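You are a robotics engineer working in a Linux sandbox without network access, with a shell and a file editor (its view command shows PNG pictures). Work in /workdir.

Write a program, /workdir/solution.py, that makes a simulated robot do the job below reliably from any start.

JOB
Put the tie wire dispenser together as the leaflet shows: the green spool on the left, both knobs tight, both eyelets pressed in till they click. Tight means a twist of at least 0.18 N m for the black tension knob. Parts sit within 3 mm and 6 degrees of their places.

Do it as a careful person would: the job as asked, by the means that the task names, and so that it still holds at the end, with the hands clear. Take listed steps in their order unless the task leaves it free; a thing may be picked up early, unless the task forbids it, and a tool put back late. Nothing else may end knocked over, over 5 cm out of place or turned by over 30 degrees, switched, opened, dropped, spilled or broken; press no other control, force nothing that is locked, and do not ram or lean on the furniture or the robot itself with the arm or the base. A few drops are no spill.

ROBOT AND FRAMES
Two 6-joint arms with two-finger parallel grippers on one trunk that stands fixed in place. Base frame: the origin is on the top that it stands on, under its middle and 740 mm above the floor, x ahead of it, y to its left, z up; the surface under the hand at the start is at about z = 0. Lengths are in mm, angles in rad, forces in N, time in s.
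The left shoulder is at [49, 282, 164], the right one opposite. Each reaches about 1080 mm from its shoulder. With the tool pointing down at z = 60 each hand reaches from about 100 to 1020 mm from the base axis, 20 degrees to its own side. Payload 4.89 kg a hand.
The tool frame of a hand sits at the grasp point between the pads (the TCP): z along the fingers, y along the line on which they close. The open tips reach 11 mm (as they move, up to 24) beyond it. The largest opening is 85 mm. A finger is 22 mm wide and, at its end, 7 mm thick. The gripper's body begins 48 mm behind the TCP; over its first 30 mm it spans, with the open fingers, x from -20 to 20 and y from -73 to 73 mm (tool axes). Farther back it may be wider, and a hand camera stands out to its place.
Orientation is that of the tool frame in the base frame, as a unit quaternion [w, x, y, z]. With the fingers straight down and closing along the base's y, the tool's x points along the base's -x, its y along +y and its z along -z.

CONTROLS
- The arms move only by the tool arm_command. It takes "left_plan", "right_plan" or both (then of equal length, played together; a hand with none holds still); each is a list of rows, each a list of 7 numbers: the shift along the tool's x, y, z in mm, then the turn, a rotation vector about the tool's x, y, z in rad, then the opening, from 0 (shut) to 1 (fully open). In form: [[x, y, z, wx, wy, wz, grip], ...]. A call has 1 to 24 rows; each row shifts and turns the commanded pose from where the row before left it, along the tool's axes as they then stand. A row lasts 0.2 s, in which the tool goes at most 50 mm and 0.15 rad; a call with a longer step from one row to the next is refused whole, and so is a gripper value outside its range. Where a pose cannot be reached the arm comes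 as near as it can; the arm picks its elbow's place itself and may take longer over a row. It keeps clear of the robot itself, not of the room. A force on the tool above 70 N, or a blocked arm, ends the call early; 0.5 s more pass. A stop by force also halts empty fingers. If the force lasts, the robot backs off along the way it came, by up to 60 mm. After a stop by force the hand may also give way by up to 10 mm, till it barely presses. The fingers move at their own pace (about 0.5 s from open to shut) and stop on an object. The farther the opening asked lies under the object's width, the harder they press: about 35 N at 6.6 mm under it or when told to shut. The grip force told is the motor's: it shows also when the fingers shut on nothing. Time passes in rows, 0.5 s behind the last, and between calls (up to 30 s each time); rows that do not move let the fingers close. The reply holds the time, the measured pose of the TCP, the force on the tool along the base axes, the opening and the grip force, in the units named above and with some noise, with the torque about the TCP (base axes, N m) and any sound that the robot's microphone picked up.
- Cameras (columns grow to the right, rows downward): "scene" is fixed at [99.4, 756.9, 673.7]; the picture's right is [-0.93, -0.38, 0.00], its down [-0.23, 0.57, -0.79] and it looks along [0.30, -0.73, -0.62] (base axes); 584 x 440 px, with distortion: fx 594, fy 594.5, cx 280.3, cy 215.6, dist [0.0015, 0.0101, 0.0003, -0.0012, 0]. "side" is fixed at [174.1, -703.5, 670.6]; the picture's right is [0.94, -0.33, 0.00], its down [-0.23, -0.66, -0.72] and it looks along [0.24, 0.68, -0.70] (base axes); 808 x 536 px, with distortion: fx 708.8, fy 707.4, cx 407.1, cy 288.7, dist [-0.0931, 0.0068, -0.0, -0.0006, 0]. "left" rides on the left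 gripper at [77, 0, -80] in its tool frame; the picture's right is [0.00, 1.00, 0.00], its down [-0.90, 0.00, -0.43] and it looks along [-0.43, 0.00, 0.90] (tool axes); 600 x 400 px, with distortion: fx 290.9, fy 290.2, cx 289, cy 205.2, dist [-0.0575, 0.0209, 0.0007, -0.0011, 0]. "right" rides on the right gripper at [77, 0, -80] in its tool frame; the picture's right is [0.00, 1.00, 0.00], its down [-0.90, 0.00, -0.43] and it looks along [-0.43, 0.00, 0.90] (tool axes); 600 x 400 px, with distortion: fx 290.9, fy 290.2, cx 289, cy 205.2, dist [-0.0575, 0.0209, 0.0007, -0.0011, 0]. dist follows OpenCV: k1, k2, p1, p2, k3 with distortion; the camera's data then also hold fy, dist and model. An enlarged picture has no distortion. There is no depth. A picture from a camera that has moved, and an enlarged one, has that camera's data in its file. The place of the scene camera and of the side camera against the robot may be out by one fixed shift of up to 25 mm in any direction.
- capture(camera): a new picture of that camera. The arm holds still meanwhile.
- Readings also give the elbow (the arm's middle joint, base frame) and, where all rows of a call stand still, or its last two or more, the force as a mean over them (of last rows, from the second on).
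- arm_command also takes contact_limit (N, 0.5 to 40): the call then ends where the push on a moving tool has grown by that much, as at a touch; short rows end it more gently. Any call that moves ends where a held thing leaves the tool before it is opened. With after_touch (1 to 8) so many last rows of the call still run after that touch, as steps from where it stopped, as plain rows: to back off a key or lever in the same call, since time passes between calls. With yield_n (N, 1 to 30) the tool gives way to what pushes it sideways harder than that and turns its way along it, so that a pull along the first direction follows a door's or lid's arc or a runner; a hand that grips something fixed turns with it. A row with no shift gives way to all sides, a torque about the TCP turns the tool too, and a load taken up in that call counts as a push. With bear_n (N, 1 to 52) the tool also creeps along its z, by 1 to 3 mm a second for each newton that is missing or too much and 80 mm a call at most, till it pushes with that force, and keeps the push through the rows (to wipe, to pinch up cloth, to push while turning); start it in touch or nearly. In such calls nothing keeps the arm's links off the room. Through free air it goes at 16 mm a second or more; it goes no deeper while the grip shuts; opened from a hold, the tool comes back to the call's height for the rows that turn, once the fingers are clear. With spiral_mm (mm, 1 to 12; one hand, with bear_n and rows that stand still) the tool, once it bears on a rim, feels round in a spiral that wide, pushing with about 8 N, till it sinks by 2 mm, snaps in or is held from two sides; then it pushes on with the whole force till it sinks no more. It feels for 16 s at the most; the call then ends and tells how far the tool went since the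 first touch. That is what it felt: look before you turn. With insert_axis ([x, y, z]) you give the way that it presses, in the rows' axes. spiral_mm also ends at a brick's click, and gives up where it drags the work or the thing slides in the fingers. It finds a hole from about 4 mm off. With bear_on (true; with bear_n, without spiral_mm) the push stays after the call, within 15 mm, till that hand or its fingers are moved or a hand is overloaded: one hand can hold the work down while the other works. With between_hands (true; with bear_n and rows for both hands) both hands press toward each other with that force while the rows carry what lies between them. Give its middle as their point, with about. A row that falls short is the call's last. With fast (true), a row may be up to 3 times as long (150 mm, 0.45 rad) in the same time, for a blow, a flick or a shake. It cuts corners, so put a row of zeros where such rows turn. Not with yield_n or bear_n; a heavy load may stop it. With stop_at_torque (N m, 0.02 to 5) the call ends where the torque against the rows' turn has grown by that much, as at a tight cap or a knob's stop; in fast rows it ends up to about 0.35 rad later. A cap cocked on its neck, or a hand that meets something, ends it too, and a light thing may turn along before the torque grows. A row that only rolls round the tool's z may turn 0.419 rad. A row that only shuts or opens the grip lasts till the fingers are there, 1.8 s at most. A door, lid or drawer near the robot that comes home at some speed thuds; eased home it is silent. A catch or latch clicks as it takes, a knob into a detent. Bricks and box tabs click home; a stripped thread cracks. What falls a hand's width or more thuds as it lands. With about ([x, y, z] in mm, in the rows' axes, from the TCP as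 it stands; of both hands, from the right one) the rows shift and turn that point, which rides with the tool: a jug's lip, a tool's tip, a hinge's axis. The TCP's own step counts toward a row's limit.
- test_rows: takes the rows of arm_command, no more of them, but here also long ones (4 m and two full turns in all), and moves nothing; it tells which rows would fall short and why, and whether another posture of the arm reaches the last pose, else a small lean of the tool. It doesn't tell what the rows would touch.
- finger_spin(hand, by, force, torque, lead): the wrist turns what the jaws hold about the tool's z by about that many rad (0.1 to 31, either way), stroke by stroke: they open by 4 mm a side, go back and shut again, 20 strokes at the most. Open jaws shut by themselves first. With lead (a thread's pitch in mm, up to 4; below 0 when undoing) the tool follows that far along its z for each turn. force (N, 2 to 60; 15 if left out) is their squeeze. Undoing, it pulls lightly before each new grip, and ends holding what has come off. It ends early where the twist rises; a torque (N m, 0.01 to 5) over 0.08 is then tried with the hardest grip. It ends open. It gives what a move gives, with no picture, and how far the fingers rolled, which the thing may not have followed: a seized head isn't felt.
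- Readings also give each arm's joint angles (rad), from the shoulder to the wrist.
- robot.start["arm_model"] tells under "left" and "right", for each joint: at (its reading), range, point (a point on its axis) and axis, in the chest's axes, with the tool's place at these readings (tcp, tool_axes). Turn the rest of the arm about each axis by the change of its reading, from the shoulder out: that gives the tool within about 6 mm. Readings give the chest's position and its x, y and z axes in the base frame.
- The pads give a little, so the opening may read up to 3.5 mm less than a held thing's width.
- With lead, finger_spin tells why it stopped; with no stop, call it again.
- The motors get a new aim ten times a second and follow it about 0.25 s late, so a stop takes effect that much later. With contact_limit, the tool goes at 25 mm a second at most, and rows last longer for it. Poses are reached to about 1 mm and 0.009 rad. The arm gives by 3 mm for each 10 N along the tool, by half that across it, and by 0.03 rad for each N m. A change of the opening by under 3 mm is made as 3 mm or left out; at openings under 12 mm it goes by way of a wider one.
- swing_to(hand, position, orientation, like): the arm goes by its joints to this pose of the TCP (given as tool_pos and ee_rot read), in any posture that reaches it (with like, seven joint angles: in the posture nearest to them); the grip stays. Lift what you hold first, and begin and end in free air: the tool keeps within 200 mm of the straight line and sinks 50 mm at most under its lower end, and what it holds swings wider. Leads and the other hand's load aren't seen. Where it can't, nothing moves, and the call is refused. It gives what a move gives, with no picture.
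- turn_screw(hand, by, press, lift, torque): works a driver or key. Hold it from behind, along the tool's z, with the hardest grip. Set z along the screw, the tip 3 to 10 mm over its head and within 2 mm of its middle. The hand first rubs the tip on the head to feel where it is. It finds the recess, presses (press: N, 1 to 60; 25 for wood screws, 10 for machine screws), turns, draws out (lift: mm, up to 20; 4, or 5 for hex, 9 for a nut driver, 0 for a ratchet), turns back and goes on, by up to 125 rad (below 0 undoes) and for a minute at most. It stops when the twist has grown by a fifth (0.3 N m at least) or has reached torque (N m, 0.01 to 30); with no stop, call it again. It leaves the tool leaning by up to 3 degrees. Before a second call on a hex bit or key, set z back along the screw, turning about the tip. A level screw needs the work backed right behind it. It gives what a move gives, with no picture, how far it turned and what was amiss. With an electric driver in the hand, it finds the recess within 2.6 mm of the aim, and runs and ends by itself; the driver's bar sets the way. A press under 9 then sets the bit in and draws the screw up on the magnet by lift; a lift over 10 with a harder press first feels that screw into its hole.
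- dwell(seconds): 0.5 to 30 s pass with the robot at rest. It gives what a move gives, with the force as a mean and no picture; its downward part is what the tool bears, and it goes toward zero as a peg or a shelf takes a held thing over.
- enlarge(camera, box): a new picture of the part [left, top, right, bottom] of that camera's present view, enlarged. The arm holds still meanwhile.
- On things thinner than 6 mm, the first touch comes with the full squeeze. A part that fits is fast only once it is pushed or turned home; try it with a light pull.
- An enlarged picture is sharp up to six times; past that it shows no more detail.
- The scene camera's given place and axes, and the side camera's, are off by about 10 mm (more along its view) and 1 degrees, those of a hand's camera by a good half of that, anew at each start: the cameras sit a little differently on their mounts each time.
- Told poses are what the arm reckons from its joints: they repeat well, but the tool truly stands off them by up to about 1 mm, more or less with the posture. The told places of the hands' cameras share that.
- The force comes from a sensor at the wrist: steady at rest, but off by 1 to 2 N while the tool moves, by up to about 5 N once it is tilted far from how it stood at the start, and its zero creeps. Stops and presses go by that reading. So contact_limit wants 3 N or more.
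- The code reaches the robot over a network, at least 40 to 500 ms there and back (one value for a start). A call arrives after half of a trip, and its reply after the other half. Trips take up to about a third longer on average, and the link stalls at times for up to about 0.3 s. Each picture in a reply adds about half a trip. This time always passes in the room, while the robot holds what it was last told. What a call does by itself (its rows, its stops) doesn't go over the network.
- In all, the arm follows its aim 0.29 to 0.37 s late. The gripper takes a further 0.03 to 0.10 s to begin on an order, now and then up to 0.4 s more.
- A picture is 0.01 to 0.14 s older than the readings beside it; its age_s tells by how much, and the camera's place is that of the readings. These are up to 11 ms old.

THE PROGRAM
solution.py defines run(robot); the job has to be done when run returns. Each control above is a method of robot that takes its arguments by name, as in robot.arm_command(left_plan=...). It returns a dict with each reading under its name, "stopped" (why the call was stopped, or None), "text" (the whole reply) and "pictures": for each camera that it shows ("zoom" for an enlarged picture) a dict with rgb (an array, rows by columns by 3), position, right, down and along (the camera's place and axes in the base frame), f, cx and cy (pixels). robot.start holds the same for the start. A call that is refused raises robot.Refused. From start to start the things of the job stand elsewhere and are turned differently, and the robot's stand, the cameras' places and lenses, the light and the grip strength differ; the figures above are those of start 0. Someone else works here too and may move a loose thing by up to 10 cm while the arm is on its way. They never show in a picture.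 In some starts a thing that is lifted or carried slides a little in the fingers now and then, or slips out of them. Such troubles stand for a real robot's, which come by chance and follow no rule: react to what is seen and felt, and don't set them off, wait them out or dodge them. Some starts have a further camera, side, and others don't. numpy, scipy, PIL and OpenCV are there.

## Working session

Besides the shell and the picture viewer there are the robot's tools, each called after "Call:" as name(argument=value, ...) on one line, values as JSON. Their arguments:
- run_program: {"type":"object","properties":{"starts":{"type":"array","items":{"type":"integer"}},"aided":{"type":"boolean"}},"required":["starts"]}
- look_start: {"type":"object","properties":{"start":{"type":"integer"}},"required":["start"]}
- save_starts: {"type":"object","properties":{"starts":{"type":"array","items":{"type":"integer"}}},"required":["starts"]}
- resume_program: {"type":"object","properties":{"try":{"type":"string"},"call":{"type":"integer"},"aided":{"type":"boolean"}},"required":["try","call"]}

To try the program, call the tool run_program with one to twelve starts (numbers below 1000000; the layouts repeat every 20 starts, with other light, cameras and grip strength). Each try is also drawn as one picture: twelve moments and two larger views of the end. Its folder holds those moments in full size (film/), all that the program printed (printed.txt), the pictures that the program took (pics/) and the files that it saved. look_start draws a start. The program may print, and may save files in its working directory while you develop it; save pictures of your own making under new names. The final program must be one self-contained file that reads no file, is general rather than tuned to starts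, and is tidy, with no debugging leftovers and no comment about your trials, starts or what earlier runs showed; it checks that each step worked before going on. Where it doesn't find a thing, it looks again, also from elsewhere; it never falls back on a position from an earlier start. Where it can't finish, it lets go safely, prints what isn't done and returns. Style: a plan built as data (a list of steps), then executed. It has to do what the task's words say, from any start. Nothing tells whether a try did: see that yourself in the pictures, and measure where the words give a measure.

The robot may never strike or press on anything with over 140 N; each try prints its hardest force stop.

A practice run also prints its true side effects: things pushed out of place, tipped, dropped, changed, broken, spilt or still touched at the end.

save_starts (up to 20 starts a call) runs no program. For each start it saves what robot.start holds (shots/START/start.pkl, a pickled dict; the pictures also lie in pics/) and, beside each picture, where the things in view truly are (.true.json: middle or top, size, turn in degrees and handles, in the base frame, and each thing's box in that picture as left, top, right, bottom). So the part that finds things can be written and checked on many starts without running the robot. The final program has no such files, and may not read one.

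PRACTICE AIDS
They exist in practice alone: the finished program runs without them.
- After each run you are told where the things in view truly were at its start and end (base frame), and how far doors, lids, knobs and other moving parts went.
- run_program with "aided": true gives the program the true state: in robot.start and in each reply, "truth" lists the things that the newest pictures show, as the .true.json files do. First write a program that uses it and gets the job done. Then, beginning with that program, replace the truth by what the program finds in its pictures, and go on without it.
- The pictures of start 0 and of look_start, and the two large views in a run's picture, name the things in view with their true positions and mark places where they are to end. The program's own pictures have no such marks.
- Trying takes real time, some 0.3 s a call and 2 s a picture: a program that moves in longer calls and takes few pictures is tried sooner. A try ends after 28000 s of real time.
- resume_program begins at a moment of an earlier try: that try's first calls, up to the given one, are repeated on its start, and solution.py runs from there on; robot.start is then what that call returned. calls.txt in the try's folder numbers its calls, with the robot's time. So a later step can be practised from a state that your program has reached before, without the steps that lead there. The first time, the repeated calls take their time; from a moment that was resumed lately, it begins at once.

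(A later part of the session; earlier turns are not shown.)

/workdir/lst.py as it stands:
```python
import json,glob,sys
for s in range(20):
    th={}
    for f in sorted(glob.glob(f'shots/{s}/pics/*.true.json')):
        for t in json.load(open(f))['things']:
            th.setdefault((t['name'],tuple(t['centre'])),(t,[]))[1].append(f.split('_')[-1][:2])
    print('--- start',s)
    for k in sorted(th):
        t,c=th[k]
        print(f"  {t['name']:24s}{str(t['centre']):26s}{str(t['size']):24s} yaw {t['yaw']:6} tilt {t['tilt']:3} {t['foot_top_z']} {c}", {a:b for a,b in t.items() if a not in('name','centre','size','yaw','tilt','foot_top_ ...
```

```bash
cd /workdir; sed -i "s/t\['size'\]/t.get('size')/; s/t\['yaw'\]:6/str(t.get('yaw')):6/; s/t\['tilt'\]:3/str(t.get('tilt')):3/; s/t\['foot_top_z'\]/t.get('foot_top_z')/; s/ {c}//" lst.py; python3 lst.py | cut -c1-200 | sed 's/\.0//g; s/  */ /g'; ls -R runs/002_start0; cat runs/002_start0/calls.txt
```

```text
--- start 0
 bare wire spool [424, 212, 39] [55, 54, 50] yaw -23 tilt 0 [14, 64] 
 black tension knob [189, -202, 8] [32, 32, 16] yaw -110 tilt 0 [0, 16] 
 black tension knob [205, -318, 14] [32, 32, 16] yaw 121 tilt 57 [-9, 38] 
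 blue thrust collar [206, 305, 13] [26, 25, 12] yaw -90 tilt 47 [0, 26] 
 blue thrust collar [267, 133, 20] [26, 25, 12] yaw 63 tilt 0 [14, 26] 
 cork brake pad [315, 297, 19] [42, 42, 9] yaw -16 tilt 0 [14, 23] 
 cork brake pad [343, 210, 19] [42, 42, 9] yaw 18 tilt 0 [14, 23] 
 green wire spool [469, 384, 39] [55, 54, 50] yaw 143 tilt 0 [14, 64] 
 red dispenser foot [375, 30, 62] [190, 130, 95] yaw -90 tilt 0 [14, 109] 
 tie wire leaflet [633, 64, 133] [420, 193, 265] yaw -92 tilt 0 [0, 265] 
 tie wire work board [365, 30, 14] [860, 300, 28] yaw -90 tilt 0 [0, 28] 
 white guide eyelet [323, -277, 23] [18, 17, 17] yaw 83 tilt 0 [14, 31] 
 white guide eyelet [413, -256, 23] [18, 17, 17] yaw -95 tilt 90 [11, 34] 
 wire guide bridge [441, -330, 43] [168, 22, 58] yaw 173 tilt 0 [14, 72] 
--- start 1
 bare wire spool [466, 230, 39] [55, 54, 50] yaw -70 tilt 0 [14, 64] 
 black tension knob [262, -189, 22] [32, 32, 16] yaw -34 tilt 0 [14, 30] 
 black tension knob [294, -266, 22] [32, 32, 16] yaw 151 tilt 0 [14, 30] 
 blue thrust collar [194, 170, 6] [26, 25, 12] yaw -32 tilt 0 [0, 12] 
 blue thrust collar [344, 410, 20] [26, 25, 12] yaw -69 tilt 0 [14, 26] 
 cork brake pad [205, 300, 14] [42, 42, 9] yaw 60 tilt 28 [-4, 31] 
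 cork brake pad [232, 35, 19] [42, 42, 9] yaw -111 tilt 0 [14, 23] 
 green wire spool [496, 434, 39] [55, 54, 50] yaw -180 tilt 0 [14, 64] 
 orange work t-shirt [354, 608, 40] None yaw None tilt None None {'corners': [[227, 689, 7], [301, 494, 6], [441, 546, 71], [426, 717, 7]]
 red dispenser foot [375, 30, 62] [190, 130, 95] yaw -90 tilt 0 [14, 109] 
 tie wire leaflet [642, 74, 133] [420, 193, 265] yaw -90 tilt 0 [0, 265] 
 tie wire work board [365, 30, 14] [860, 300, 28] yaw -90 tilt 0 [0, 28] 
 white guide eyelet [312, -131, 23] [18, 17, 17] yaw 66 tilt 0 [14, 31] 
 white guide eyelet [407, -295, 23] [18, 17, 17] yaw 77 tilt 0 [14, 31] 
 wire guide bridge [514, -344, 29] [168, 22, 58] yaw 72 tilt 0 [0, 58] 
--- start 2
 bare wire spool [422, 105, 39] [55, 54, 50] yaw -56 tilt 0 [14, 64] 
 black tension knob [137, -285, 8] [32, 32, 16] yaw 13 tilt 0 [0, 16] 
 black tension knob [180, -361, 22] [32, 32, 16] yaw -53 tilt 0 [14, 30] 
 blue thrust collar [136, 211, 6] [26, 25, 12] yaw -145 tilt 0 [0, 12] 
 blue thrust collar [314, 87, 20] [26, 25, 12] yaw 110 tilt 0 [14, 26] 
 cork brake pad [192, 336, 19] [42, 42, 9] yaw 50 tilt 0 [14, 23] 
 cork brake pad [303, 257, 19] [42, 42, 9] yaw -10 tilt 0 [14, 23] 
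 green wire spool [412, 284, 39] [55, 54, 50] yaw -14 tilt 0 [14, 64] 
 red dispenser foot [325, -70, 62] [190, 130, 95] yaw -90 tilt 0 [14, 109] 
 tie wire leaflet [591, -89, 133] [420, 193, 265] yaw -89 tilt 0 [0, 265] 
 tie wire work board [315, -70, 14] [860, 300, 28] yaw -90 tilt 0 [0, 28] 
 white guide eyelet [257, -265, 23] [18, 17, 17] yaw 123 tilt 0 [14, 31] 
 white guide eyelet [290, -416, 23] [18, 17, 17] yaw 143 tilt 0 [14, 31] 
 wire guide bridge [435, -401, 27] [168, 22, 58] yaw -34 tilt 56 [-7, 60] 
--- start 3
 bare wire spool [426, 232, 39] [55, 54, 50] yaw -96 tilt 0 [14, 64] 
 black tension knob [156, -221, 15] [32, 32, 16] yaw -155 tilt 59 [-6, 35] 
 black tension knob [195, -111, 22] [32, 32, 16] yaw 28 tilt 0 [14, 30] 
 blue thrust collar [185, 262, 20] [26, 25, 12] yaw -53 tilt 0 [14, 26] 
 blue thrust collar [314, 450, 20] [26, 25, 12] yaw 60 tilt 0 [14, 26] 
 cork brake pad [122, 246, 5] [42, 42, 9] yaw 140 tilt 0 [0, 9] 
 cork brake pad [191, 170, 19] [42, 42, 9] yaw 31 tilt 0 [14, 23] 
 green wire spool [376, 421, 39] [55, 54, 50] yaw 89 tilt 0 [14, 64] 
 orange work t-shirt [304, 658, 40] None yaw None tilt None None {'corners': [[177, 739, 7], [251, 544, 6], [391, 596, 71], [376, 767, 7]]
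 red dispenser foot [325, 80, 62] [190, 130, 95] yaw -90 tilt 0 [14, 109] 
 tie wire leaflet [591, 5, 133] [420, 193, 265] yaw -87 tilt 0 [0, 265] 
 tie wire work board [315, 80, 14] [860, 300, 28] yaw -90 tilt 0 [0, 28] 
 white guide eyelet [243, -89, 23] [18, 17, 17] yaw 53 tilt 0 [14, 31] 
 white guide eyelet [274, -220, 23] [18, 17, 17] yaw 10 tilt 0 [14, 31] 
 wire guide bridge [304, -325, 43] [168, 22, 58] yaw 3 tilt 0 [14, 72] 
--- start 4
 bare wire spool [389, 129, 39] [55, 54, 50] yaw 104 tilt 0 [14, 64] 
 black tension knob [213, -278, 22] [32, 32, 16] yaw -22 tilt 0 [14, 30] 
 black tension knob [215, -367, 22] [32, 32, 16] yaw -49 tilt 0 [14, 30] 
 blue thrust collar [176, 232, 20] [26, 25, 12] yaw -21 tilt 0 [14, 26] 
 blue thrust collar [260, 325, 20] [26, 25, 12] yaw -168 tilt 0 [14, 26] 
 cork brake pad [178, 291, 19] [42, 42, 9] yaw 144 tilt 0 [14, 23] 
 cork brake pad [189, 374, 19] [42, 42, 9] yaw -153 tilt 0 [14, 23] 
 green wire spool [444, 298, 39] [55, 54, 50] yaw -132 tilt 0 [14, 64] 
 red dispenser foot [325, -20, 62] [190, 130, 95] yaw -90 tilt 0 [14, 109] 
 tie wire leaflet [597, 92, 133] [420, 193, 265] yaw -91 tilt 0 [0, 265] 
 tie wire work board [315, -20, 14] [860, 300, 28] yaw -90 tilt 0 [0, 28] 
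 white guide eyelet [302, -220, 23] [18, 17, 17] yaw 35 tilt 0 [14, 31] 
 white guide eyelet [306, -407, 23] [18, 17, 17] yaw 144 tilt 0 [14, 31] 
 wire guide bridge [426, -353, 30] [168, 22, 58] yaw -145 tilt 66 [8, 51] 
--- start 5
 bare wire spool [418, 230, 39] [55, 54, 50] yaw -87 tilt 0 [14, 64] 
 black tension knob [224, -268, 22] [32, 32, 16] yaw 159 tilt 0 [14, 30] 
 black tension knob [280, -300, 22] [32, 32, 16] yaw -90 tilt 0 [14, 30] 
 blue thrust collar [219, 276, 20] [26, 25, 12] yaw 179 tilt 0 [14, 26] 
 blue thrust collar [305, 222, 20] [26, 25, 12] yaw 115 tilt 0 [14, 26] 
 cork brake pad [250, 412, 19] [42, 42, 9] yaw 77 tilt 0 [14, 23] 
 cork brake pad [349, 408, 19] [42, 42, 9] yaw 177 tilt 0 [14, 23] 
 green wire spool [506, 369, 39] [55, 54, 50] yaw 161 tilt 0 [14, 64] 
 red dispenser foot [375, 30, 62] [190, 130, 95] yaw -90 tilt 0 [14, 109] 
 tie wire leaflet [640, -33, 133] [420, 193, 265] yaw -92 tilt 0 [0, 265] 
 tie wire work board [365, 30, 14] [860, 300, 28] yaw -90 tilt 0 [0, 28] 
 white guide eyelet [375, -290, 24] [18, 17, 17] yaw -90 tilt 0 [15, 32] 
 white guide eyelet [385, -191, 23] [18, 17, 17] yaw 39 tilt 0 [14, 31] 
 wire guide bridge [396, -366, 23] [168, 22, 58] yaw 146 tilt 74 [1, 45] 
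--- start 6
 bare wire spool [451, 217, 39] [55, 54, 50] yaw -104 tilt 0 [14, 64] 
 black tension knob [155, -305, 14] [32, 32, 16] yaw -123 tilt 55 [-9, 37] 
 black tension knob [192, -221, 22] [32, 32, 16] yaw -34 tilt 0 [14, 30] 
 blue thrust collar [219, 209, 20] [26, 25, 12] yaw -99 tilt 0 [14, 26] 
 blue thrust collar [258, 410, 20] [26, 25, 12] yaw -88 tilt 0 [14, 26] 
 cork brake pad [155, 354, 14] [42, 42, 9] yaw -55 tilt 29 [-4, 32] 
 cork brake pad [288, 261, 19] [42, 42, 9] yaw 24 tilt 0 [14, 23] 
 green wire spool [404, 421, 39] [55, 54, 50] yaw 113 tilt 0 [14, 64] 
 orange work t-shirt [304, 608, 40] None yaw None tilt None None {'corners': [[177, 689, 7], [251, 494, 6], [391, 546, 71], [376, 717, 7]]
 red dispenser foot [325, 30, 62] [190, 130, 95] yaw -90 tilt 0 [14, 109] 
 tie wire leaflet [590, -47, 133] [420, 193, 265] yaw -87 tilt 0 [0, 265] 
 tie wire work board [315, 30, 14] [860, 300, 28] yaw -90 tilt 0 [0, 28] 
 white guide eyelet [300, -241, 23] [18, 17, 17] yaw 111 tilt 5 [13, 32] 
 white guide eyelet [308, -150, 23] [18, 17, 17] yaw -74 tilt 0 [14, 31] 
 wire guide bridge [391, -324, 43] [168, 22, 58] yaw -72 tilt 0 [14, 72] 
--- start 7
 bare wire spool [425, 248, 39] [55, 54, 50] yaw 47 tilt 0 [14, 64] 
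 black tension knob [224, -260, 22] [32, 32, 16] yaw 135 tilt 0 [14, 30] 
 black tension knob [250, -170, 22] [32, 32, 16] yaw 144 tilt 0 [14, 30] 
 blue thrust collar [183, 353, 6] [26, 25, 12] yaw -26 tilt 0 [0, 12] 
 blue thrust collar [218, 293, 20] [26, 25, 12] yaw 161 tilt 0 [14, 26] 
 cork brake pad [271, 103, 19] [42, 42, 9] yaw 2 tilt 0 [14, 23] 
 cork brake pad [317, 254, 19] [42, 42, 9] yaw -136 tilt 0 [14, 23] 
 green wire spool [430, 388, 39] [55, 54, 50] yaw -15 tilt 0 [14, 64] 
 red dispenser foot [375, 30, 62] [190, 130, 95] yaw -90 tilt 0 [14, 109] 
 tie wire leaflet [651, 6, 133] [420, 193, 265] yaw -89 tilt 0 [0, 265] 
 tie wire work board [365, 30, 14] [860, 300, 28] yaw -90 tilt 0 [0, 28] 
 white guide eyelet [346, -186, 23] [18, 17, 17] yaw 39 tilt 90 [10, 35] 
 white guide eyelet [375, -290, 24] [18, 17, 17] yaw -90 tilt 0 [15, 32] 
 wire guide bridge [291, -416, 16] [168, 22, 58] yaw -33 tilt 82 [-7, 39] 
--- start 8
 bare wire spool [413, 180, 39] [55, 54, 50] yaw 176 tilt 0 [14, 64] 
 black tension knob [186, -239, 8] [32, 32, 16] yaw -57 tilt 0 [0, 16] 
 black tension knob [243, -193, 22] [32, 32, 16] yaw 82 tilt 0 [14, 30] 
 blue thrust collar [270, 221, 20] [26, 25, 12] yaw 75 tilt 0 [14, 26] 
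 blue thrust collar [337, 408, 20] [26, 25, 12] yaw 108 tilt 0 [14, 26] 
 cork brake pad [259, 114, 19] [42, 42, 9] yaw -128 tilt 0 [14, 23] 
 cork brake pad [342, 167, 19] [42, 42, 9] yaw -33 tilt 0 [14, 23] 
 green wire spool [494, 367, 39] [55, 54, 50] yaw 176 tilt 0 [14, 64] 
 orange work t-shirt [354, 608, 40] None yaw None tilt None None {'corners': [[227, 689, 7], [301, 494, 6], [441, 546, 71], [426, 717, 7]]
 red dispenser foot [375, 30, 62] [190, 130, 95] yaw -90 tilt 0 [14, 109] 
 tie wire leaflet [629, 48, 133] [420, 193, 265] yaw -90 tilt 0 [0, 265] 
 tie wire work board [365, 30, 14] [860, 300, 28] yaw -90 tilt 0 [0, 28] 
 white guide eyelet [315, -297, 23] [18, 17, 17] yaw -79 tilt 0 [14, 31] 
 white guide eyelet [366, -117, 23] [18, 17, 17] yaw 120 tilt 0 [14, 31] 
 wire guide bridge [486, -330, 22] [168, 22, 58] yaw 2 tilt 83 [8, 37] 
--- start 9
 bare wire spool [431, 190, 39] [55, 54, 50] yaw 88 tilt 0 [14, 64] 
 black tension knob [191, -201, 8] [32, 32, 16] yaw 159 tilt 0 [0, 16] 
 black tension knob [248, -235, 22] [32, 32, 16] yaw 165 tilt 0 [14, 30] 
 blue thrust collar [287, 414, 20] [26, 25, 12] yaw -139 tilt 0 [14, 26] 
 blue thrust collar [309, 294, 20] [26, 25, 12] yaw 113 tilt 0 [14, 26] 
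 cork brake pad [186, 212, 5] [42, 42, 9] yaw 22 tilt 0 [0, 9] 
 cork brake pad [199, 351, 12] [42, 42, 9] yaw 114 tilt 23 [-3, 27] 
 green wire spool [566, 396, 28] [55, 54, 50] yaw 93 tilt 90 [-4, 59] 
 tie wire leaflet [634, 12, 133] [420, 193, 265] yaw -91 tilt 0 [0, 265] 
 white guide eyelet [329, -361, 23] [18, 17, 17] yaw -92 tilt 0 [14, 31] 
 white guide eyelet [337, -185, 23] [18, 17, 17] yaw -178 tilt 0 [14, 31] 
 wire guide bridge [465, -310, 30] [168, 22, 58] yaw -135 tilt 66 [8, 51] 
--- start 10
 bare wire spool [495, 209, 39] [55, 54, 50] yaw -114 tilt 0 [14, 64] 
 black tension knob [196, -317, 8] [32, 32, 16] yaw 168 tilt 0 [0, 16] 
 black tension knob [262, -179, 22] [32, 32, 16] yaw -54 tilt 0 [14, 30] 
 blue thrust collar [248, 263, 20] [26, 25, 12] yaw -64 tilt 0 [14, 26] 
 blue thrust collar [293, 430, 20] [26, 25, 12] yaw 87 tilt 0 [14, 26] 
 cork brake pad [197, 325, 12] [42, 42, 9] yaw -153 tilt 22 [-3, 26] 
 cork brake pad [288, 338, 19] [42, 42, 9] yaw 117 tilt 0 [14, 23] 
 green wire spool [472, 398, 39] [55, 54, 50] yaw -73 tilt 0 [14, 64] 
 red dispenser foot [375, 30, 62] [190, 130, 95] yaw -90 tilt 0 [14, 109] 
 tie wire leaflet [645, 30, 133] [420, 193, 265] yaw -90 tilt 0 [0, 265] 
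 tie wire work board [365, 30, 14] [860, 300, 28] yaw -90 tilt 0 [0, 28] 
 white guide eyelet [354, -162, 23] [18, 17, 17] yaw -77 tilt 0 [14, 31] 
 white guide eyelet [397, -328, 23] [18, 17, 17] yaw 93 tilt 0 [14, 31] 
 wire guide bridge [446, -184, 43] [168, 22, 58] yaw -53 tilt 0 [14, 72] 
--- start 11
 bare wire spool [450, 240, 39] [55, 54, 50] yaw -90 tilt 0 [14, 64] 
 black tension knob [202, -312, 11] [32, 32, 16] yaw -106 tilt 29 [-6, 28] 
 black tension knob [246, -182, 22] [32, 32, 16] yaw 123 tilt 0 [14, 30] 
 blue thrust collar [170, 307, 6] [26, 25, 12] yaw -111 tilt 180 [0, 12] 
 blue thrust collar [199, 120, 12] [26, 25, 12] yaw 100 tilt 90 [-4, 29] 
 cork brake pad [178, 376, 5] [42, 42, 9] yaw 175 tilt 0 [0, 9] 
 cork brake pad [262, 26, 19] [42, 42, 9] yaw -61 tilt 0 [14, 23] 
 green wire spool [443, 437, 39] [55, 54, 50] yaw -100 tilt 0 [14, 64] 
 red dispenser foot [375, 30, 62] [190, 130, 95] yaw -90 tilt 0 [14, 109] 
 tie wire leaflet [647, 40, 133] [420, 193, 265] yaw -88 tilt 0 [0, 265] 
 tie wire work board [365, 30, 14] [860, 300, 28] yaw -90 tilt 0 [0, 28] 
 white guide eyelet [376, -179, 23] [18, 17, 17] yaw -96 tilt 0 [14, 31] 
 white guide eyelet [407, -230, 23] [18, 17, 17] yaw -123 tilt 0 [14, 31] 
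 wire guide bridge [453, -336, 30] [168, 22, 58] yaw -155 tilt 66 [8, 51] 
--- start 12
 bare wire spool [438, 312, 39] [55, 54, 50] yaw -166 tilt 0 [14, 64] 
 black tension knob [184, -196, 8] [32, 32, 16] yaw 176 tilt 0 [0, 16] 
 black tension knob [242, -140, 22] [32, 32, 16] yaw -18 tilt 0 [14, 30] 
 blue thrust collar [187, 293, 6] [26, 25, 12] yaw 107 tilt 0 [0, 12] 
 blue thrust collar [232, 394, 20] [26, 25, 12] yaw 161 tilt 0 [14, 26] 
 cork brake pad [278, 462, 19] [42, 42, 9] yaw -96 tilt 0 [14, 23] 
 cork brake pad [337, 220, 19] [42, 42, 9] yaw -16 tilt 0 [14, 23] 
 green wire spool [424, 433, 39] [55, 54, 50] yaw -15 tilt 0 [14, 64] 
 orange work t-shirt [354, 658, 40] None yaw None tilt None None {'corners': [[227, 739, 7], [301, 544, 6], [440, 596, 71], [425, 767, 7]]
 red dispenser foot [375, 80, 62] [190, 130, 95] yaw -90 tilt 0 [14, 109] 
 tie wire leaflet [643, 144, 133] [420, 193, 265] yaw -88 tilt 0 [0, 265] 
 tie wire work board [365, 80, 14] [860, 300, 28] yaw -90 tilt 0 [0, 28] 
 white guide eyelet [306, -164, 23] [18, 17, 17] yaw 137 tilt 0 [14, 31] 
 white guide eyelet [398, -148, 23] [18, 17, 17] yaw 73 tilt 5 [13, 32] 
 wire guide bridge [478, -240, 27] [168, 22, 58] yaw -150 tilt 56 [-6, 60] 
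--- start 13
 bare wire spool [346, 175, 39] [55, 54, 50] yaw 116 tilt 0 [14, 64] 
 black tension knob [142, -227, 8] [32, 32, 16] yaw -154 tilt 0 [0, 16] 
 black tension knob [198, -309, 22] [32, 32, 16] yaw 14 tilt 0 [14, 30] 
 blue thrust collar [128, 168, 6] [26, 25, 12] yaw 125 tilt 0 [0, 12] 
 blue thrust collar [218, 9, 20] [26, 25, 12] yaw 69 tilt 0 [14, 26] 
 cork brake pad [149, 91, 12] [42, 42, 9] yaw -56 tilt 23 [-4, 28] 
 cork brake pad [243, 348, 19] [42, 42, 9] yaw 1 tilt 0 [14, 23] 
 green wire spool [456, 371, 39] [55, 54, 50] yaw -15 tilt 0 [14, 64] 
 red dispenser foot [325, -20, 62] [190, 130, 95] yaw -90 tilt 0 [14, 109] 
 tie wire leaflet [593, -60, 133] [420, 193, 265] yaw -92 tilt 0 [0, 265] 
 tie wire work board [315, -20, 14] [860, 300, 28] yaw -90 tilt 0 [0, 28] 
 white guide eyelet [215, -137, 23] [18, 17, 17] yaw 112 tilt 0 [14, 31] 
 white guide eyelet [252, -319, 23] [18, 17, 17] yaw 81 tilt 0 [14, 31] 
 wire guide bridge [392, -427, 43] [168, 22, 58] yaw 168 tilt 0 [14, 72] 
--- start 14
 bare wire spool [496, 188, 39] [55, 54, 50] yaw 106 tilt 0 [14, 64] 
 black tension knob [203, -166, 11] [32, 32, 16] yaw 132 tilt 28 [-7, 29] 
 black tension knob [254, -302, 22] [32, 32, 16] yaw -113 tilt 0 [14, 30] 
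 blue thrust collar [200, 336, 6] [26, 25, 12] yaw 61 tilt 0 [0, 12] 
 blue thrust collar [307, 172, 20] [26, 25, 12] yaw -128 tilt 0 [14, 26] 
 cork brake pad [254, 114, 19] [42, 42, 9] yaw -67 tilt 0 [14, 23] 
 cork brake pad [328, 427, 19] [42, 42, 9] yaw -173 tilt 0 [14, 23] 
 green wire spool [532, 408, 34] [55, 54, 50] yaw 90 tilt 24 [0, 68] 
 red dispenser foot [375, 30, 62] [190, 130, 95] yaw -90 tilt 0 [14, 109] 
 tie wire leaflet [645, 30, 133] [420, 193, 265] yaw -90 tilt 0 [0, 265] 
 tie wire work board [365, 30, 14] [860, 300, 28] yaw -90 tilt 0 [0, 28] 
 white guide eyelet [326, -292, 23] [18, 17, 17] yaw -88 tilt 0 [14, 31] 
 white guide eyelet [334, -246, 23] [18, 17, 17] yaw 163 tilt 0 [14, 31] 
 wire guide bridge [323, -403, 19] [168, 22, 58] yaw -62 tilt 81 [-8, 47] 
--- start 15
 bare wire spool [461, 177, 39] [55, 54, 50] yaw 151 tilt 0 [14, 64] 
 black tension knob [171, -162, 8] [32, 32, 16] yaw -170 tilt 0 [0, 16] 
 black tension knob [254, -215, 22] [32, 32, 16] yaw 43 tilt 0 [14, 30] 
 blue thrust collar [190, 379, 6] [26, 25, 12] yaw -160 tilt 0 [0, 12] 
 blue thrust collar [331, 186, 20] [26, 25, 12] yaw -112 tilt 0 [14, 26] 
 cork brake pad [176, 255, 5] [42, 42, 9] yaw 25 tilt 0 [0, 9] 
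 cork brake pad [191, 185, 5] [42, 42, 9] yaw -144 tilt 0 [0, 9] 
 green wire spool [403, 341, 39] [55, 54, 50] yaw -76 tilt 0 [14, 64] 
 tie wire leaflet [639, 30, 133] [420, 193, 265] yaw -88 tilt 0 [0, 265] 
 white guide eyelet [319, -173, 23] [18, 17, 17] yaw -171 tilt 0 [14, 31] 
 white guide eyelet [398, -225, 23] [18, 17, 17] yaw 156 tilt 7 [13, 33] 
 wire guide bridge [488, -323, 30] [168, 22, 58] yaw -131 tilt 66 [8, 51] 
--- start 16
 bare wire spool [431, 251, 39] [55, 54, 50] yaw 47 tilt 0 [14, 64] 
 black tension knob [176, -217, 8] [32, 32, 16] yaw -34 tilt 0 [0, 16] 
 black tension knob [234, -296, 22] [32, 32, 16] yaw -117 tilt 0 [14, 30] 
 blue thrust collar [357, 171, 20] [26, 25, 12] yaw -17 tilt 0 [14, 26] 
 blue thrust collar [363, 389, 20] [26, 25, 12] yaw -131 tilt 0 [14, 26] 
 cork brake pad [185, 296, 5] [42, 42, 9] yaw -36 tilt 0 [0, 9] 
 cork brake pad [219, 76, 19] [42, 42, 9] yaw -76 tilt 0 [14, 23] 
 green wire spool [436, 387, 39] [55, 54, 50] yaw -108 tilt 0 [14, 64] 
 red dispenser foot [375, 30, 62] [190, 130, 95] yaw -90 tilt 0 [14, 109] 
 tie wire leaflet [643, 29, 133] [420, 193, 265] yaw -88 tilt 0 [0, 265] 
 tie wire work board [365, 30, 14] [860, 300, 28] yaw -90 tilt 0 [0, 28] 
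 white guide eyelet [303, -244, 23] [18, 17, 17] yaw 55 tilt 0 [14, 31] 
 white guide eyelet [404, -305, 23] [18, 17, 17] yaw 176 tilt 0 [14, 31] 
 wire guide bridge [309, -386, 43] [168, 22, 58] yaw -180 tilt 0 [14, 72] 
--- start 17
 bare wire spool [390, 143, 39] [55, 54, 50] yaw -75 tilt 0 [14, 64] 
 black tension knob [132, -286, 8] [32, 32, 16] yaw 72 tilt 0 [0, 16] 
 black tension knob [141, -222, 8] [32, 32, 16] yaw -31 tilt 0 [0, 16] 
 blue thrust collar [176, 305, 20] [26, 25, 12] yaw -32 tilt 0 [14, 26] 
 blue thrust collar [232, 387, 20] [26, 25, 12] yaw -156 tilt 0 [14, 26] 
 cork brake pad [171, -8, 19] [42, 42, 9] yaw -150 tilt 0 [14, 23] 
 cork brake pad [181, 246, 19] [42, 42, 9] yaw -4 tilt 0 [14, 23] 
 green wire spool [420, 342, 39] [55, 54, 50] yaw -23 tilt 0 [14, 64] 
 red dispenser foot [325, -20, 62] [190, 130, 95] yaw -90 tilt 0 [14, 109] 
 tie wire leaflet [582, -27, 133] [420, 193, 265] yaw -90 tilt 0 [0, 265] 
 tie wire work board [315, -20, 14] [860, 300, 28] yaw -90 tilt 0 [0, 28] 
 white guide eyelet [282, -185, 23] [18, 17, 17] yaw 109 tilt 0 [14, 31] 
 white guide eyelet [290, -341, 23] [18, 17, 17] yaw 18 tilt 0 [14, 31] 
 wire guide bridge [444, -394, 22] [168, 22, 58] yaw -17 tilt 83 [8, 37] 
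--- start 18
 bare wire spool [492, 164, 39] [55, 54, 50] yaw 12 tilt 0 [14, 64] 
 black tension knob [190, -321, 8] [32, 32, 16] yaw -20 tilt 0 [0, 16] 
 black tension knob [193, -259, 8] [32, 32, 16] yaw 169 tilt 0 [0, 16] 
 blue thrust collar [218, 412, 20] [26, 25, 12] yaw 121 tilt 0 [14, 26] 
 blue thrust collar [320, 334, 20] [26, 25, 12] yaw -19 tilt 0 [14, 26] 
 cork brake pad [174, 230, 5] [42, 42, 9] yaw -150 tilt 0 [0, 9] 
 cork brake pad [224, 155, 19] [42, 42, 9] yaw -62 tilt 0 [14, 23] 
 green wire spool [377, 233, 39] [55, 54, 50] yaw -54 tilt 0 [14, 64] 
 red dispenser foot [375, 30, 62] [190, 130, 95] yaw -90 tilt 0 [14, 109] 
 tie wire leaflet [645, 30, 133] [420, 193, 265] yaw -90 tilt 0 [0, 265] 
 white guide eyelet [307, -285, 23] [18, 17, 17] yaw -55 tilt 0 [14, 31] 
 white guide eyelet [350, -215, 23] [18, 17, 17] yaw 28 tilt 5 [13, 32] 
 wire guide bridge [466, -183, 43] [168, 22, 58] yaw -136 tilt 0 [14, 72] 
--- start 19
 bare wire spool [488, 183, 39] [55, 54, 50] yaw -79 tilt 0 [14, 64] 
 black tension knob [229, -287, 22] [32, 32, 16] yaw -33 tilt 0 [14, 30] 
 black tension knob [240, -220, 22] [32, 32, 16] yaw 167 tilt 0 [14, 30] 
 blue thrust collar [185, 220, 6] [26, 25, 12] yaw -88 tilt 180 [0, 12] 
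 blue thrust collar [218, 291, 20] [26, 25, 12] yaw -17 tilt 0 [14, 26] 
 cork brake pad [172, -15, 5] [42, 42, 9] yaw -159 tilt 0 [0, 9] 
 cork brake pad [302, 370, 19] [42, 42, 9] yaw -5 tilt 0 [14, 23] 
 green wire spool [468, 408, 39] [55, 54, 50] yaw 29 tilt 0 [14, 64] 
 red dispenser foot [375, 30, 62] [190, 130, 95] yaw -90 tilt 0 [14, 109] 
 tie wire leaflet [643, 11, 133] [420, 193, 265] yaw -87 tilt 0 [0, 265] 
 tie wire work board [365, 30, 14] [860, 300, 28] yaw -90 tilt 0 [0, 28] 
 white guide eyelet [399, -347, 23] [18, 17, 17] yaw -128 tilt 0 [14, 31] 
 white guide eyelet [408, -245, 23] [18, 17, 17] yaw 16 tilt 0 [14, 31] 
 wire guide bridge [465, -260, 43] [168, 22, 58] yaw -90 tilt 0 [14, 72] 
runs/002_start0:
calls.txt
film
film.png
pics
printed.txt
solution.py

runs/002_start0/film:
00_0s.png
01_0s.png
02_0s.png
03_0s.png
04_0s.png
05_0s.png
06_3s.png
07_3s.png
08_3s.png
09_3s.png
10_3s.png
11_3s.png

runs/002_start0/pics:
000_left.json
000_left.png
000_right.json
000_right.png
000_scene.json
000_scene.png
000_side.json
000_side.png
001_zoom.json
001_zoom.png
002_zoom.json
002_zoom.png
003_zoom.json
003_zoom.png
004_zoom.json
004_zoom.png
006_zoom.json
006_zoom.png
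007_zoom.json
007_zoom.png
1 0.1 s enlarge
2 0.2 s enlarge
3 0.4 s enlarge
4 0.5 s enlarge
5 2.3 s arm_command
6 2.4 s enlarge
7 2.5 s enlarge
```

View /workdir/runs/002_start0/pics/007_zoom.png

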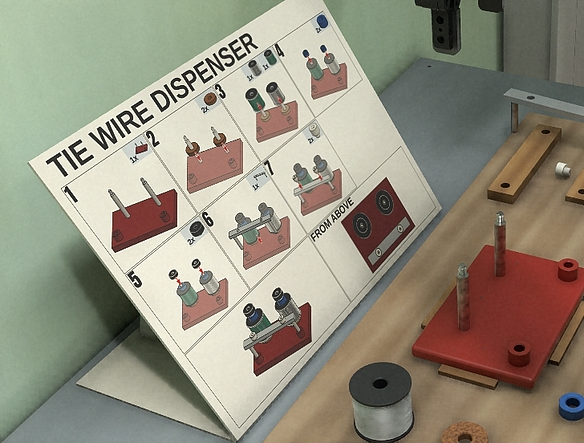

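View /workdir/runs/002_start0/pics/006_zoom.png

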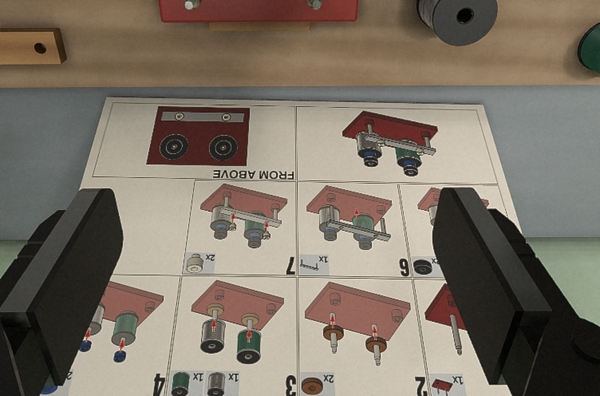

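View /workdir/runs/002_start0/pics/003_zoom.png

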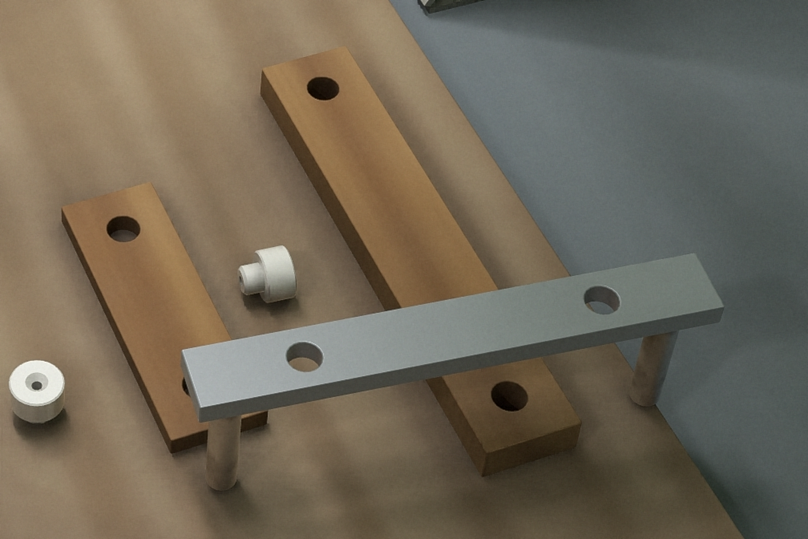

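View /workdir/runs/002_start0/pics/004_zoom.png

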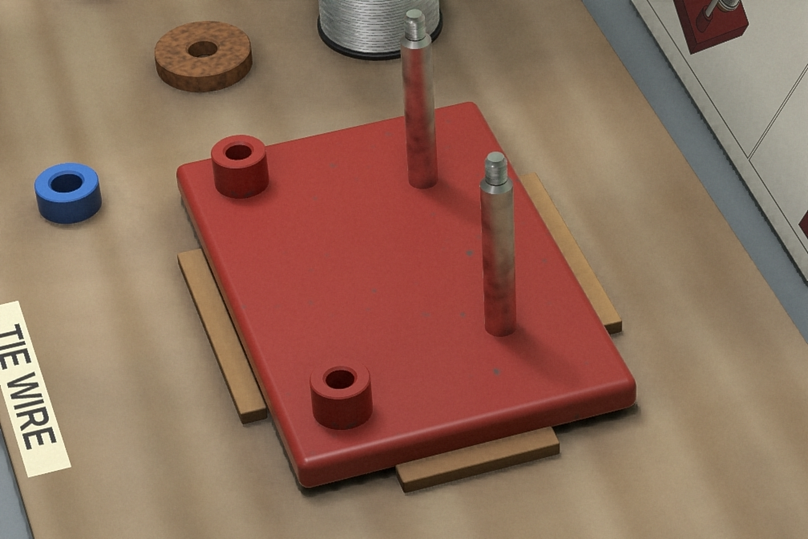

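View /workdir/runs/002_start0/film.png

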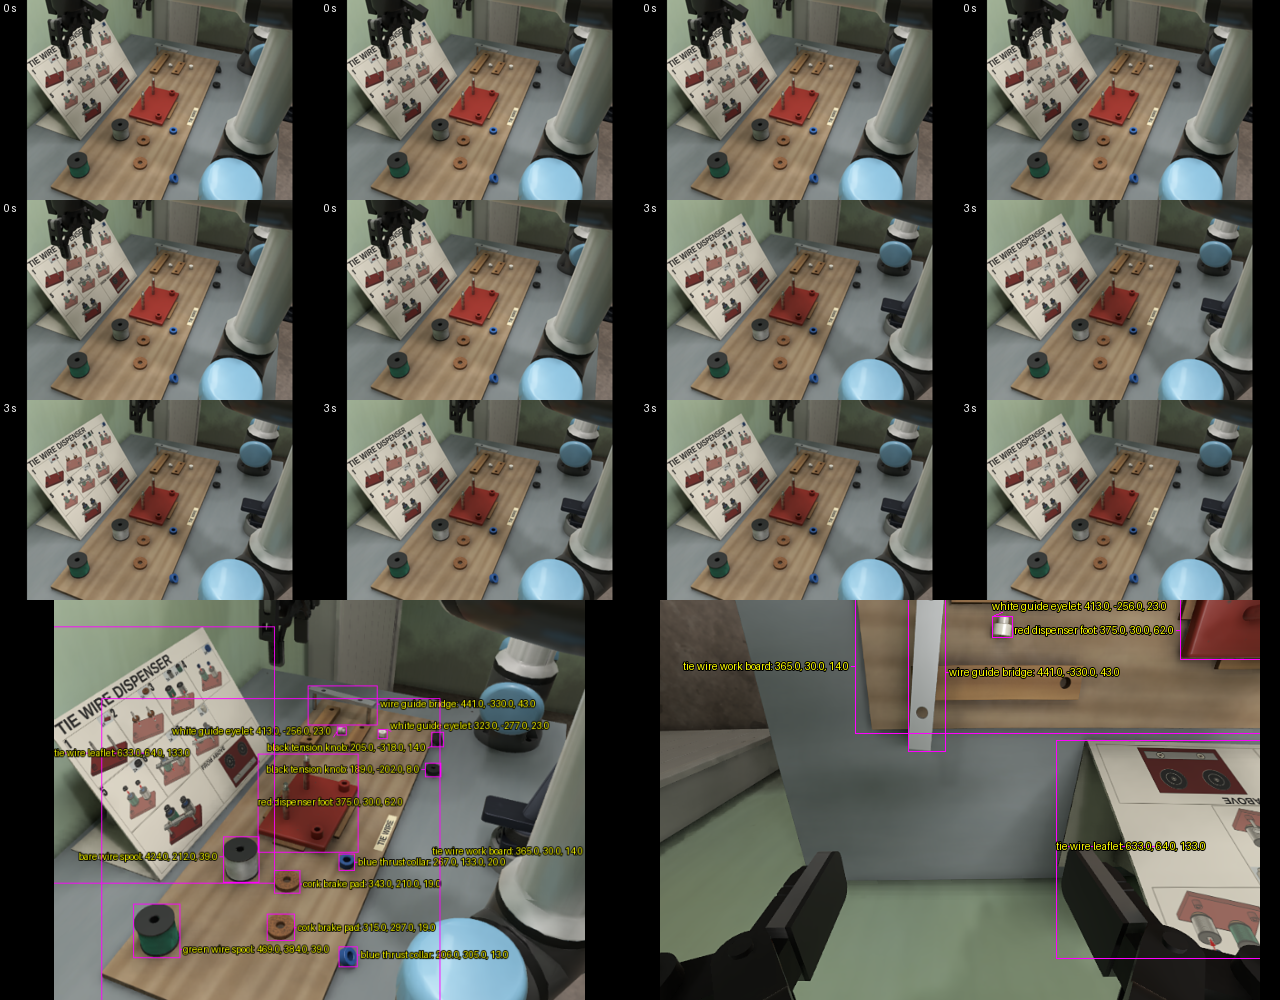

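```bash
cd /workdir; cat > solution.py <<'E'
import numpy as np
def run(robot):
    r=robot.arm_command(left_plan=[[20,-40,0,0,0,0,1]]*5, right_plan=[[0,-20,0,0,0,0,1]]*5)
    r=robot.arm_command(left_plan=[[10,0,0,0,0.1,0,1]]*4)
    print(r['text'])
    r=robot.capture(camera='left')
    for box in ([150,60,300,160],[290,60,440,160],[150,130,300,230],[290,130,440,230],[130,200,300,313],[290,200,460,313]):
        r=robot.enlarge(camera='left', box=box)
E
```

```text
(no output)
```

Call:
run_program(starts=[0])

```text
start 0: the program ran to its end; ended at 4 s after 9 calls; force stops 0; side effects: none; picture: runs/003_start0/film.png
truly, at the start (base frame, mm): wire guide bridge middle [441.0, -330.0, 43.0], turned 173.0 degrees; cork brake pad middle [343.0, 210.0, 19.0], turned 18.0 degrees; green wire spool middle [469.0, 384.0, 39.0], turned 143.0 degrees; blue thrust collar middle [206.0, 305.0, 13.0], turned -90.0 degrees; cork brake pad middle [315.0, 297.0, 19.0], turned -16.0 degrees; bare wire spool middle [424.0, 212.0, 39.0], turned -23.0 degrees; blue thrust collar middle [267.0, 133.0, 20.0], turned 63.0 degrees; black tension knob middle [189.0, -202.0, 8.0], turned -110.0 degrees; white guide eyelet middle [413.0, -256.0, 23.0], turned -95.0 degrees; black tension knob middle [205.0, -318.0, 14.0], turned 121.0 degrees; white guide eyelet middle [323.0, -277.0, 23.0], turned 83.0 degrees; tie wire leaflet middle [633.0, 64.0, 133.0], turned -92.0 degrees; red dispenser foot middle [375.0, 30.0, 62.0], turned -90.0 degrees; tie wire work board middle [365.0, 30.0, 14.0], turned -90.0 degrees
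truly, at the end (base frame, mm): wire guide bridge middle [441.0, -330.0, 43.0], turned 173.0 degrees; cork brake pad middle [343.0, 210.0, 19.0], turned 18.0 degrees; green wire spool middle [469.0, 384.0, 39.0], turned 143.0 degrees; blue thrust collar middle [206.0, 305.0, 13.0], turned -90.0 degrees; cork brake pad middle [315.0, 297.0, 19.0], turned -16.0 degrees; bare wire spool middle [424.0, 212.0, 39.0], turned -23.0 degrees; blue thrust collar middle [267.0, 133.0, 20.0], turned 63.0 degrees; black tension knob middle [189.0, -202.0, 8.0], turned -110.0 degrees; white guide eyelet middle [413.0, -256.0, 23.0], turned -95.0 degrees; black tension knob middle [205.0, -318.0, 14.0], turned 121.0 degrees; white guide eyelet middle [323.0, -277.0, 23.0], turned 83.0 degrees; red dispenser foot middle [375.0, 30.0, 62.0], turned -90.0 degrees; tie wire work board middle [365.0, 30.0, 14.0], turned -90.0 degrees; tie wire leaflet middle [633.0, 64.0, 133.0], turned -92.0 degrees
time: 3.4
left_tool_pos: [362.2, 50.7, 353.2]
left_ee_rot: [-0.197, 0.0, 0.98, -0.002]
left_ft_force: [1.1, -0.6, -1.0]
left_ft_torque: [0.11, 0.22, -0.04]
left_grip_width: 85.2
left_grip_force: 0.1
left_joint angles: [0.499, 0.093, 0.0, 1.419, 1.159, 1.382, 0.464]
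left_elbow: [91.1, 395.0, 587.0]
right_tool_pos: [520.4, -309.6, 274.2]
right_ee_rot: [0.0, -0.001, 1.0, 0.0]
right_ft_force: [0.7, -0.1, 0.6]
right_ft_torque: [0.02, 0.12, -0.01]
right_grip_width: 85.2
right_grip_force: 0.0
right_joint angles: [-0.051, -0.073, 0.0, 1.827, 1.754, 1.571, -0.052]
right_elbow: [28.8, -410.9, 588.0]
left joints allow a turn about the tool's z of: [3.491, -2.443]
chest position: [-0.0, 0.0, 164.1]
chest axes: [[1.0, 0.0, 0.0], [0.0, 1.0, 0.0], [0.0, 0.0, 1.0]]
```

```bash
cd /workdir; mkdir -p v; cat > mont.py <<'E'
import sys,cv2,numpy as np
def mont(files,out,cols=2,w=600,rot=False,label=True):
    ims=[]
    for f in files:
        im=cv2.imread(f) if isinstance(f,str) else f
        if rot: im=im[::-1,::-1]
        im=cv2.resize(im,(w,int(im.shape[0]*w/im.shape[1])),interpolation=cv2.INTER_AREA if im.shape[1]>w else cv2.INTER_CUBIC)
        if label and isinstance(f,str): cv2.putText(im,'/'.join(f.split('/')[-3:]).replace('pics/',''),(3,12),0,0.4,(0,255,255),1)
        ims.append(im)
    h=max(i.shape[0] for i in ims)
    rows=(len(ims)+cols-1)//cols
    o=np.zeros((rows*h,cols*w,3),np.uint8)
    for k,i in enumerate(ims): o[k//cols*h:k//cols*h+i.shape[0],k%cols*w:k%cols*w+w]=i
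    cv2.imwrite(out,o)
if __name__=='__main__':
    a=sys.argv[1:]
    mont(a[4:],a[0],int(a[1]),int(a[2]),a[3]=='1')
E
python3 mont.py v/a.png 2 600 1 runs/003_start0/pics/00[4-9]_zoom.png; ls runs/003_start0/pics
```

```text
000_left.json
000_left.png
000_right.json
000_right.png
000_scene.json
000_scene.png
000_side.json
000_side.png
003_left.json
003_left.png
004_zoom.json
004_zoom.png
005_zoom.json
005_zoom.png
006_zoom.json
006_zoom.png
007_zoom.json
007_zoom.png
008_zoom.json
008_zoom.png
009_zoom.json
009_zoom.png
```

View /workdir/v/a.png

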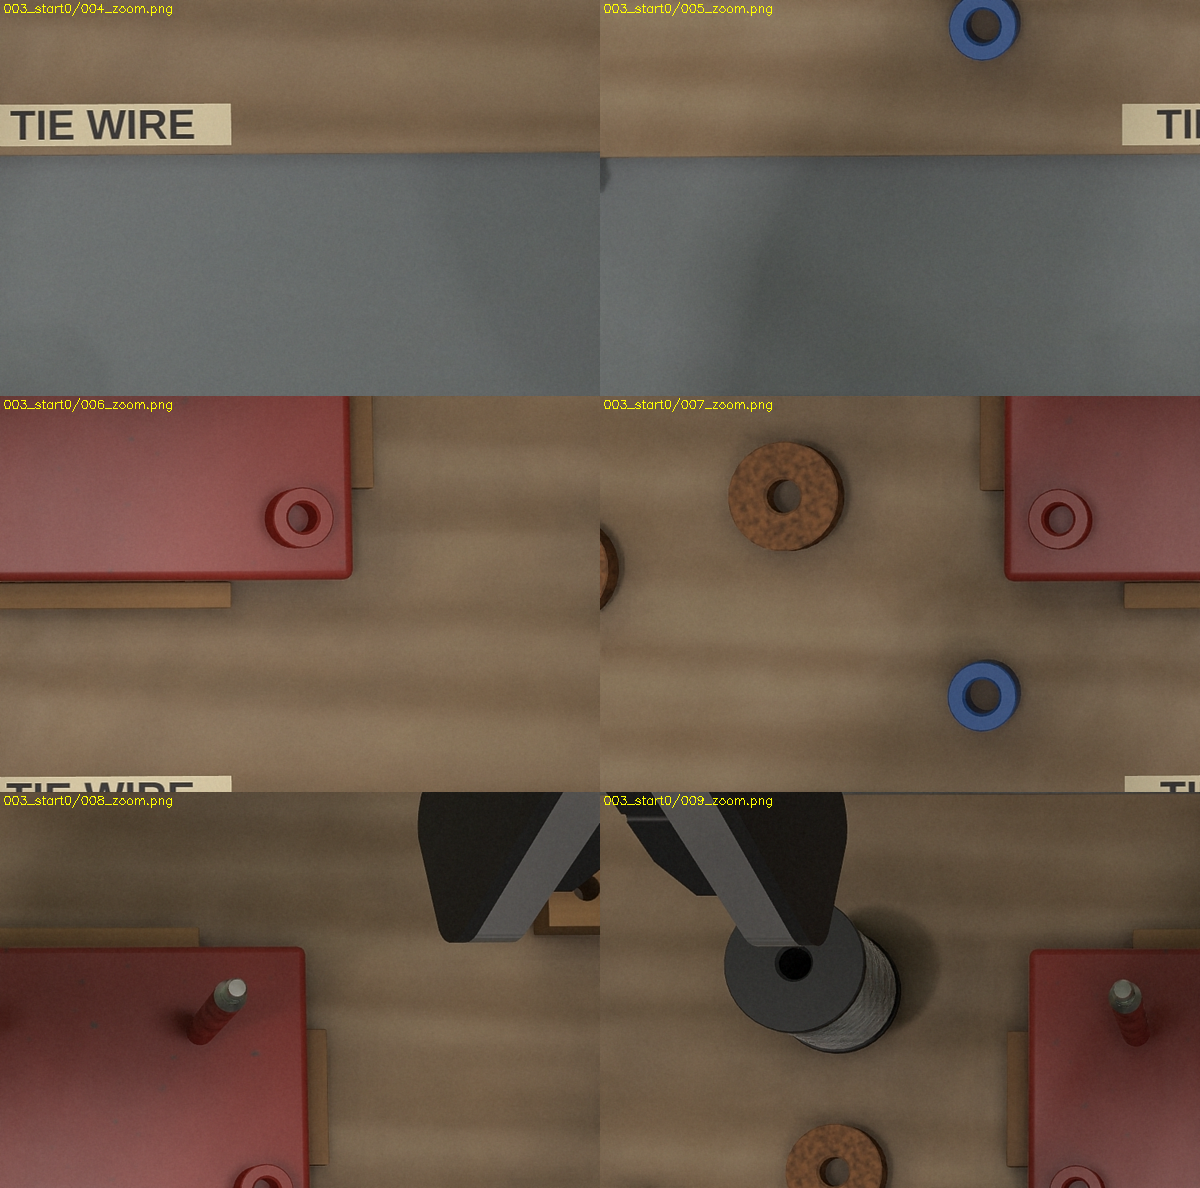

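```bash
cd /workdir; cat > solution.py <<'E'
import numpy as np
def run(robot):
    r=robot.arm_command(left_plan=[[20,-37,0,0,0,0,1]]*5, right_plan=[[0,-20,0,0,0,0,1]]*5)
    r=robot.arm_command(left_plan=[[0,0,0,0,-0.13,0,1]]*4)
    r=robot.capture(camera='left')
    p=r['pictures']['left']
    print(p['along'])
    for box in ([290,40,440,140],[140,40,290,140],[290,100,440,200],[140,100,290,200],[290,170,440,270],[140,170,290,270]):
        r=robot.enlarge(camera='left', box=box)
E
```

```text
(no output)
```

Call:
run_program(starts=[0], aided=true)

```text
start 0: the program ran to its end; ended at 4 s after 9 calls; force stops 0; side effects: none; picture: runs/004_start0/film.png
truly, at the start (base frame, mm): wire guide bridge middle [441.0, -330.0, 43.0], turned 173.0 degrees; cork brake pad middle [343.0, 210.0, 19.0], turned 18.0 degrees; green wire spool middle [469.0, 384.0, 39.0], turned 143.0 degrees; blue thrust collar middle [206.0, 305.0, 13.0], turned -90.0 degrees; cork brake pad middle [315.0, 297.0, 19.0], turned -16.0 degrees; bare wire spool middle [424.0, 212.0, 39.0], turned -23.0 degrees; blue thrust collar middle [267.0, 133.0, 20.0], turned 63.0 degrees; black tension knob middle [189.0, -202.0, 8.0], turned -110.0 degrees; white guide eyelet middle [413.0, -256.0, 23.0], turned -95.0 degrees; black tension knob middle [205.0, -318.0, 14.0], turned 121.0 degrees; white guide eyelet middle [323.0, -277.0, 23.0], turned 83.0 degrees; tie wire leaflet middle [633.0, 64.0, 133.0], turned -92.0 degrees; red dispenser foot middle [375.0, 30.0, 62.0], turned -90.0 degrees; tie wire work board middle [365.0, 30.0, 14.0], turned -90.0 degrees
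truly, at the end (base frame, mm): wire guide bridge middle [441.0, -330.0, 43.0], turned 173.0 degrees; cork brake pad middle [343.0, 210.0, 19.0], turned 18.0 degrees; green wire spool middle [469.0, 384.0, 39.0], turned 143.0 degrees; blue thrust collar middle [206.0, 305.0, 13.0], turned -90.0 degrees; cork brake pad middle [315.0, 297.0, 19.0], turned -16.0 degrees; bare wire spool middle [424.0, 212.0, 39.0], turned -23.0 degrees; blue thrust collar middle [267.0, 133.0, 20.0], turned 63.0 degrees; black tension knob middle [189.0, -202.0, 8.0], turned -110.0 degrees; white guide eyelet middle [413.0, -256.0, 23.0], turned -95.0 degrees; black tension knob middle [205.0, -318.0, 14.0], turned 121.0 degrees; white guide eyelet middle [323.0, -277.0, 23.0], turned 83.0 degrees; red dispenser foot middle [375.0, 30.0, 62.0], turned -90.0 degrees; tie wire work board middle [365.0, 30.0, 14.0], turned -90.0 degrees; tie wire leaflet middle [633.0, 64.0, 133.0], turned -92.0 degrees
[ 8.212e-01 -7.000e-04 -5.706e-01]
```

```bash
cd /workdir; python3 mont.py v/a.png 2 600 1 runs/004_start0/pics/00[4-9]_zoom.png runs/004_start0/pics/003_left.png
```

```text
(no output)
```

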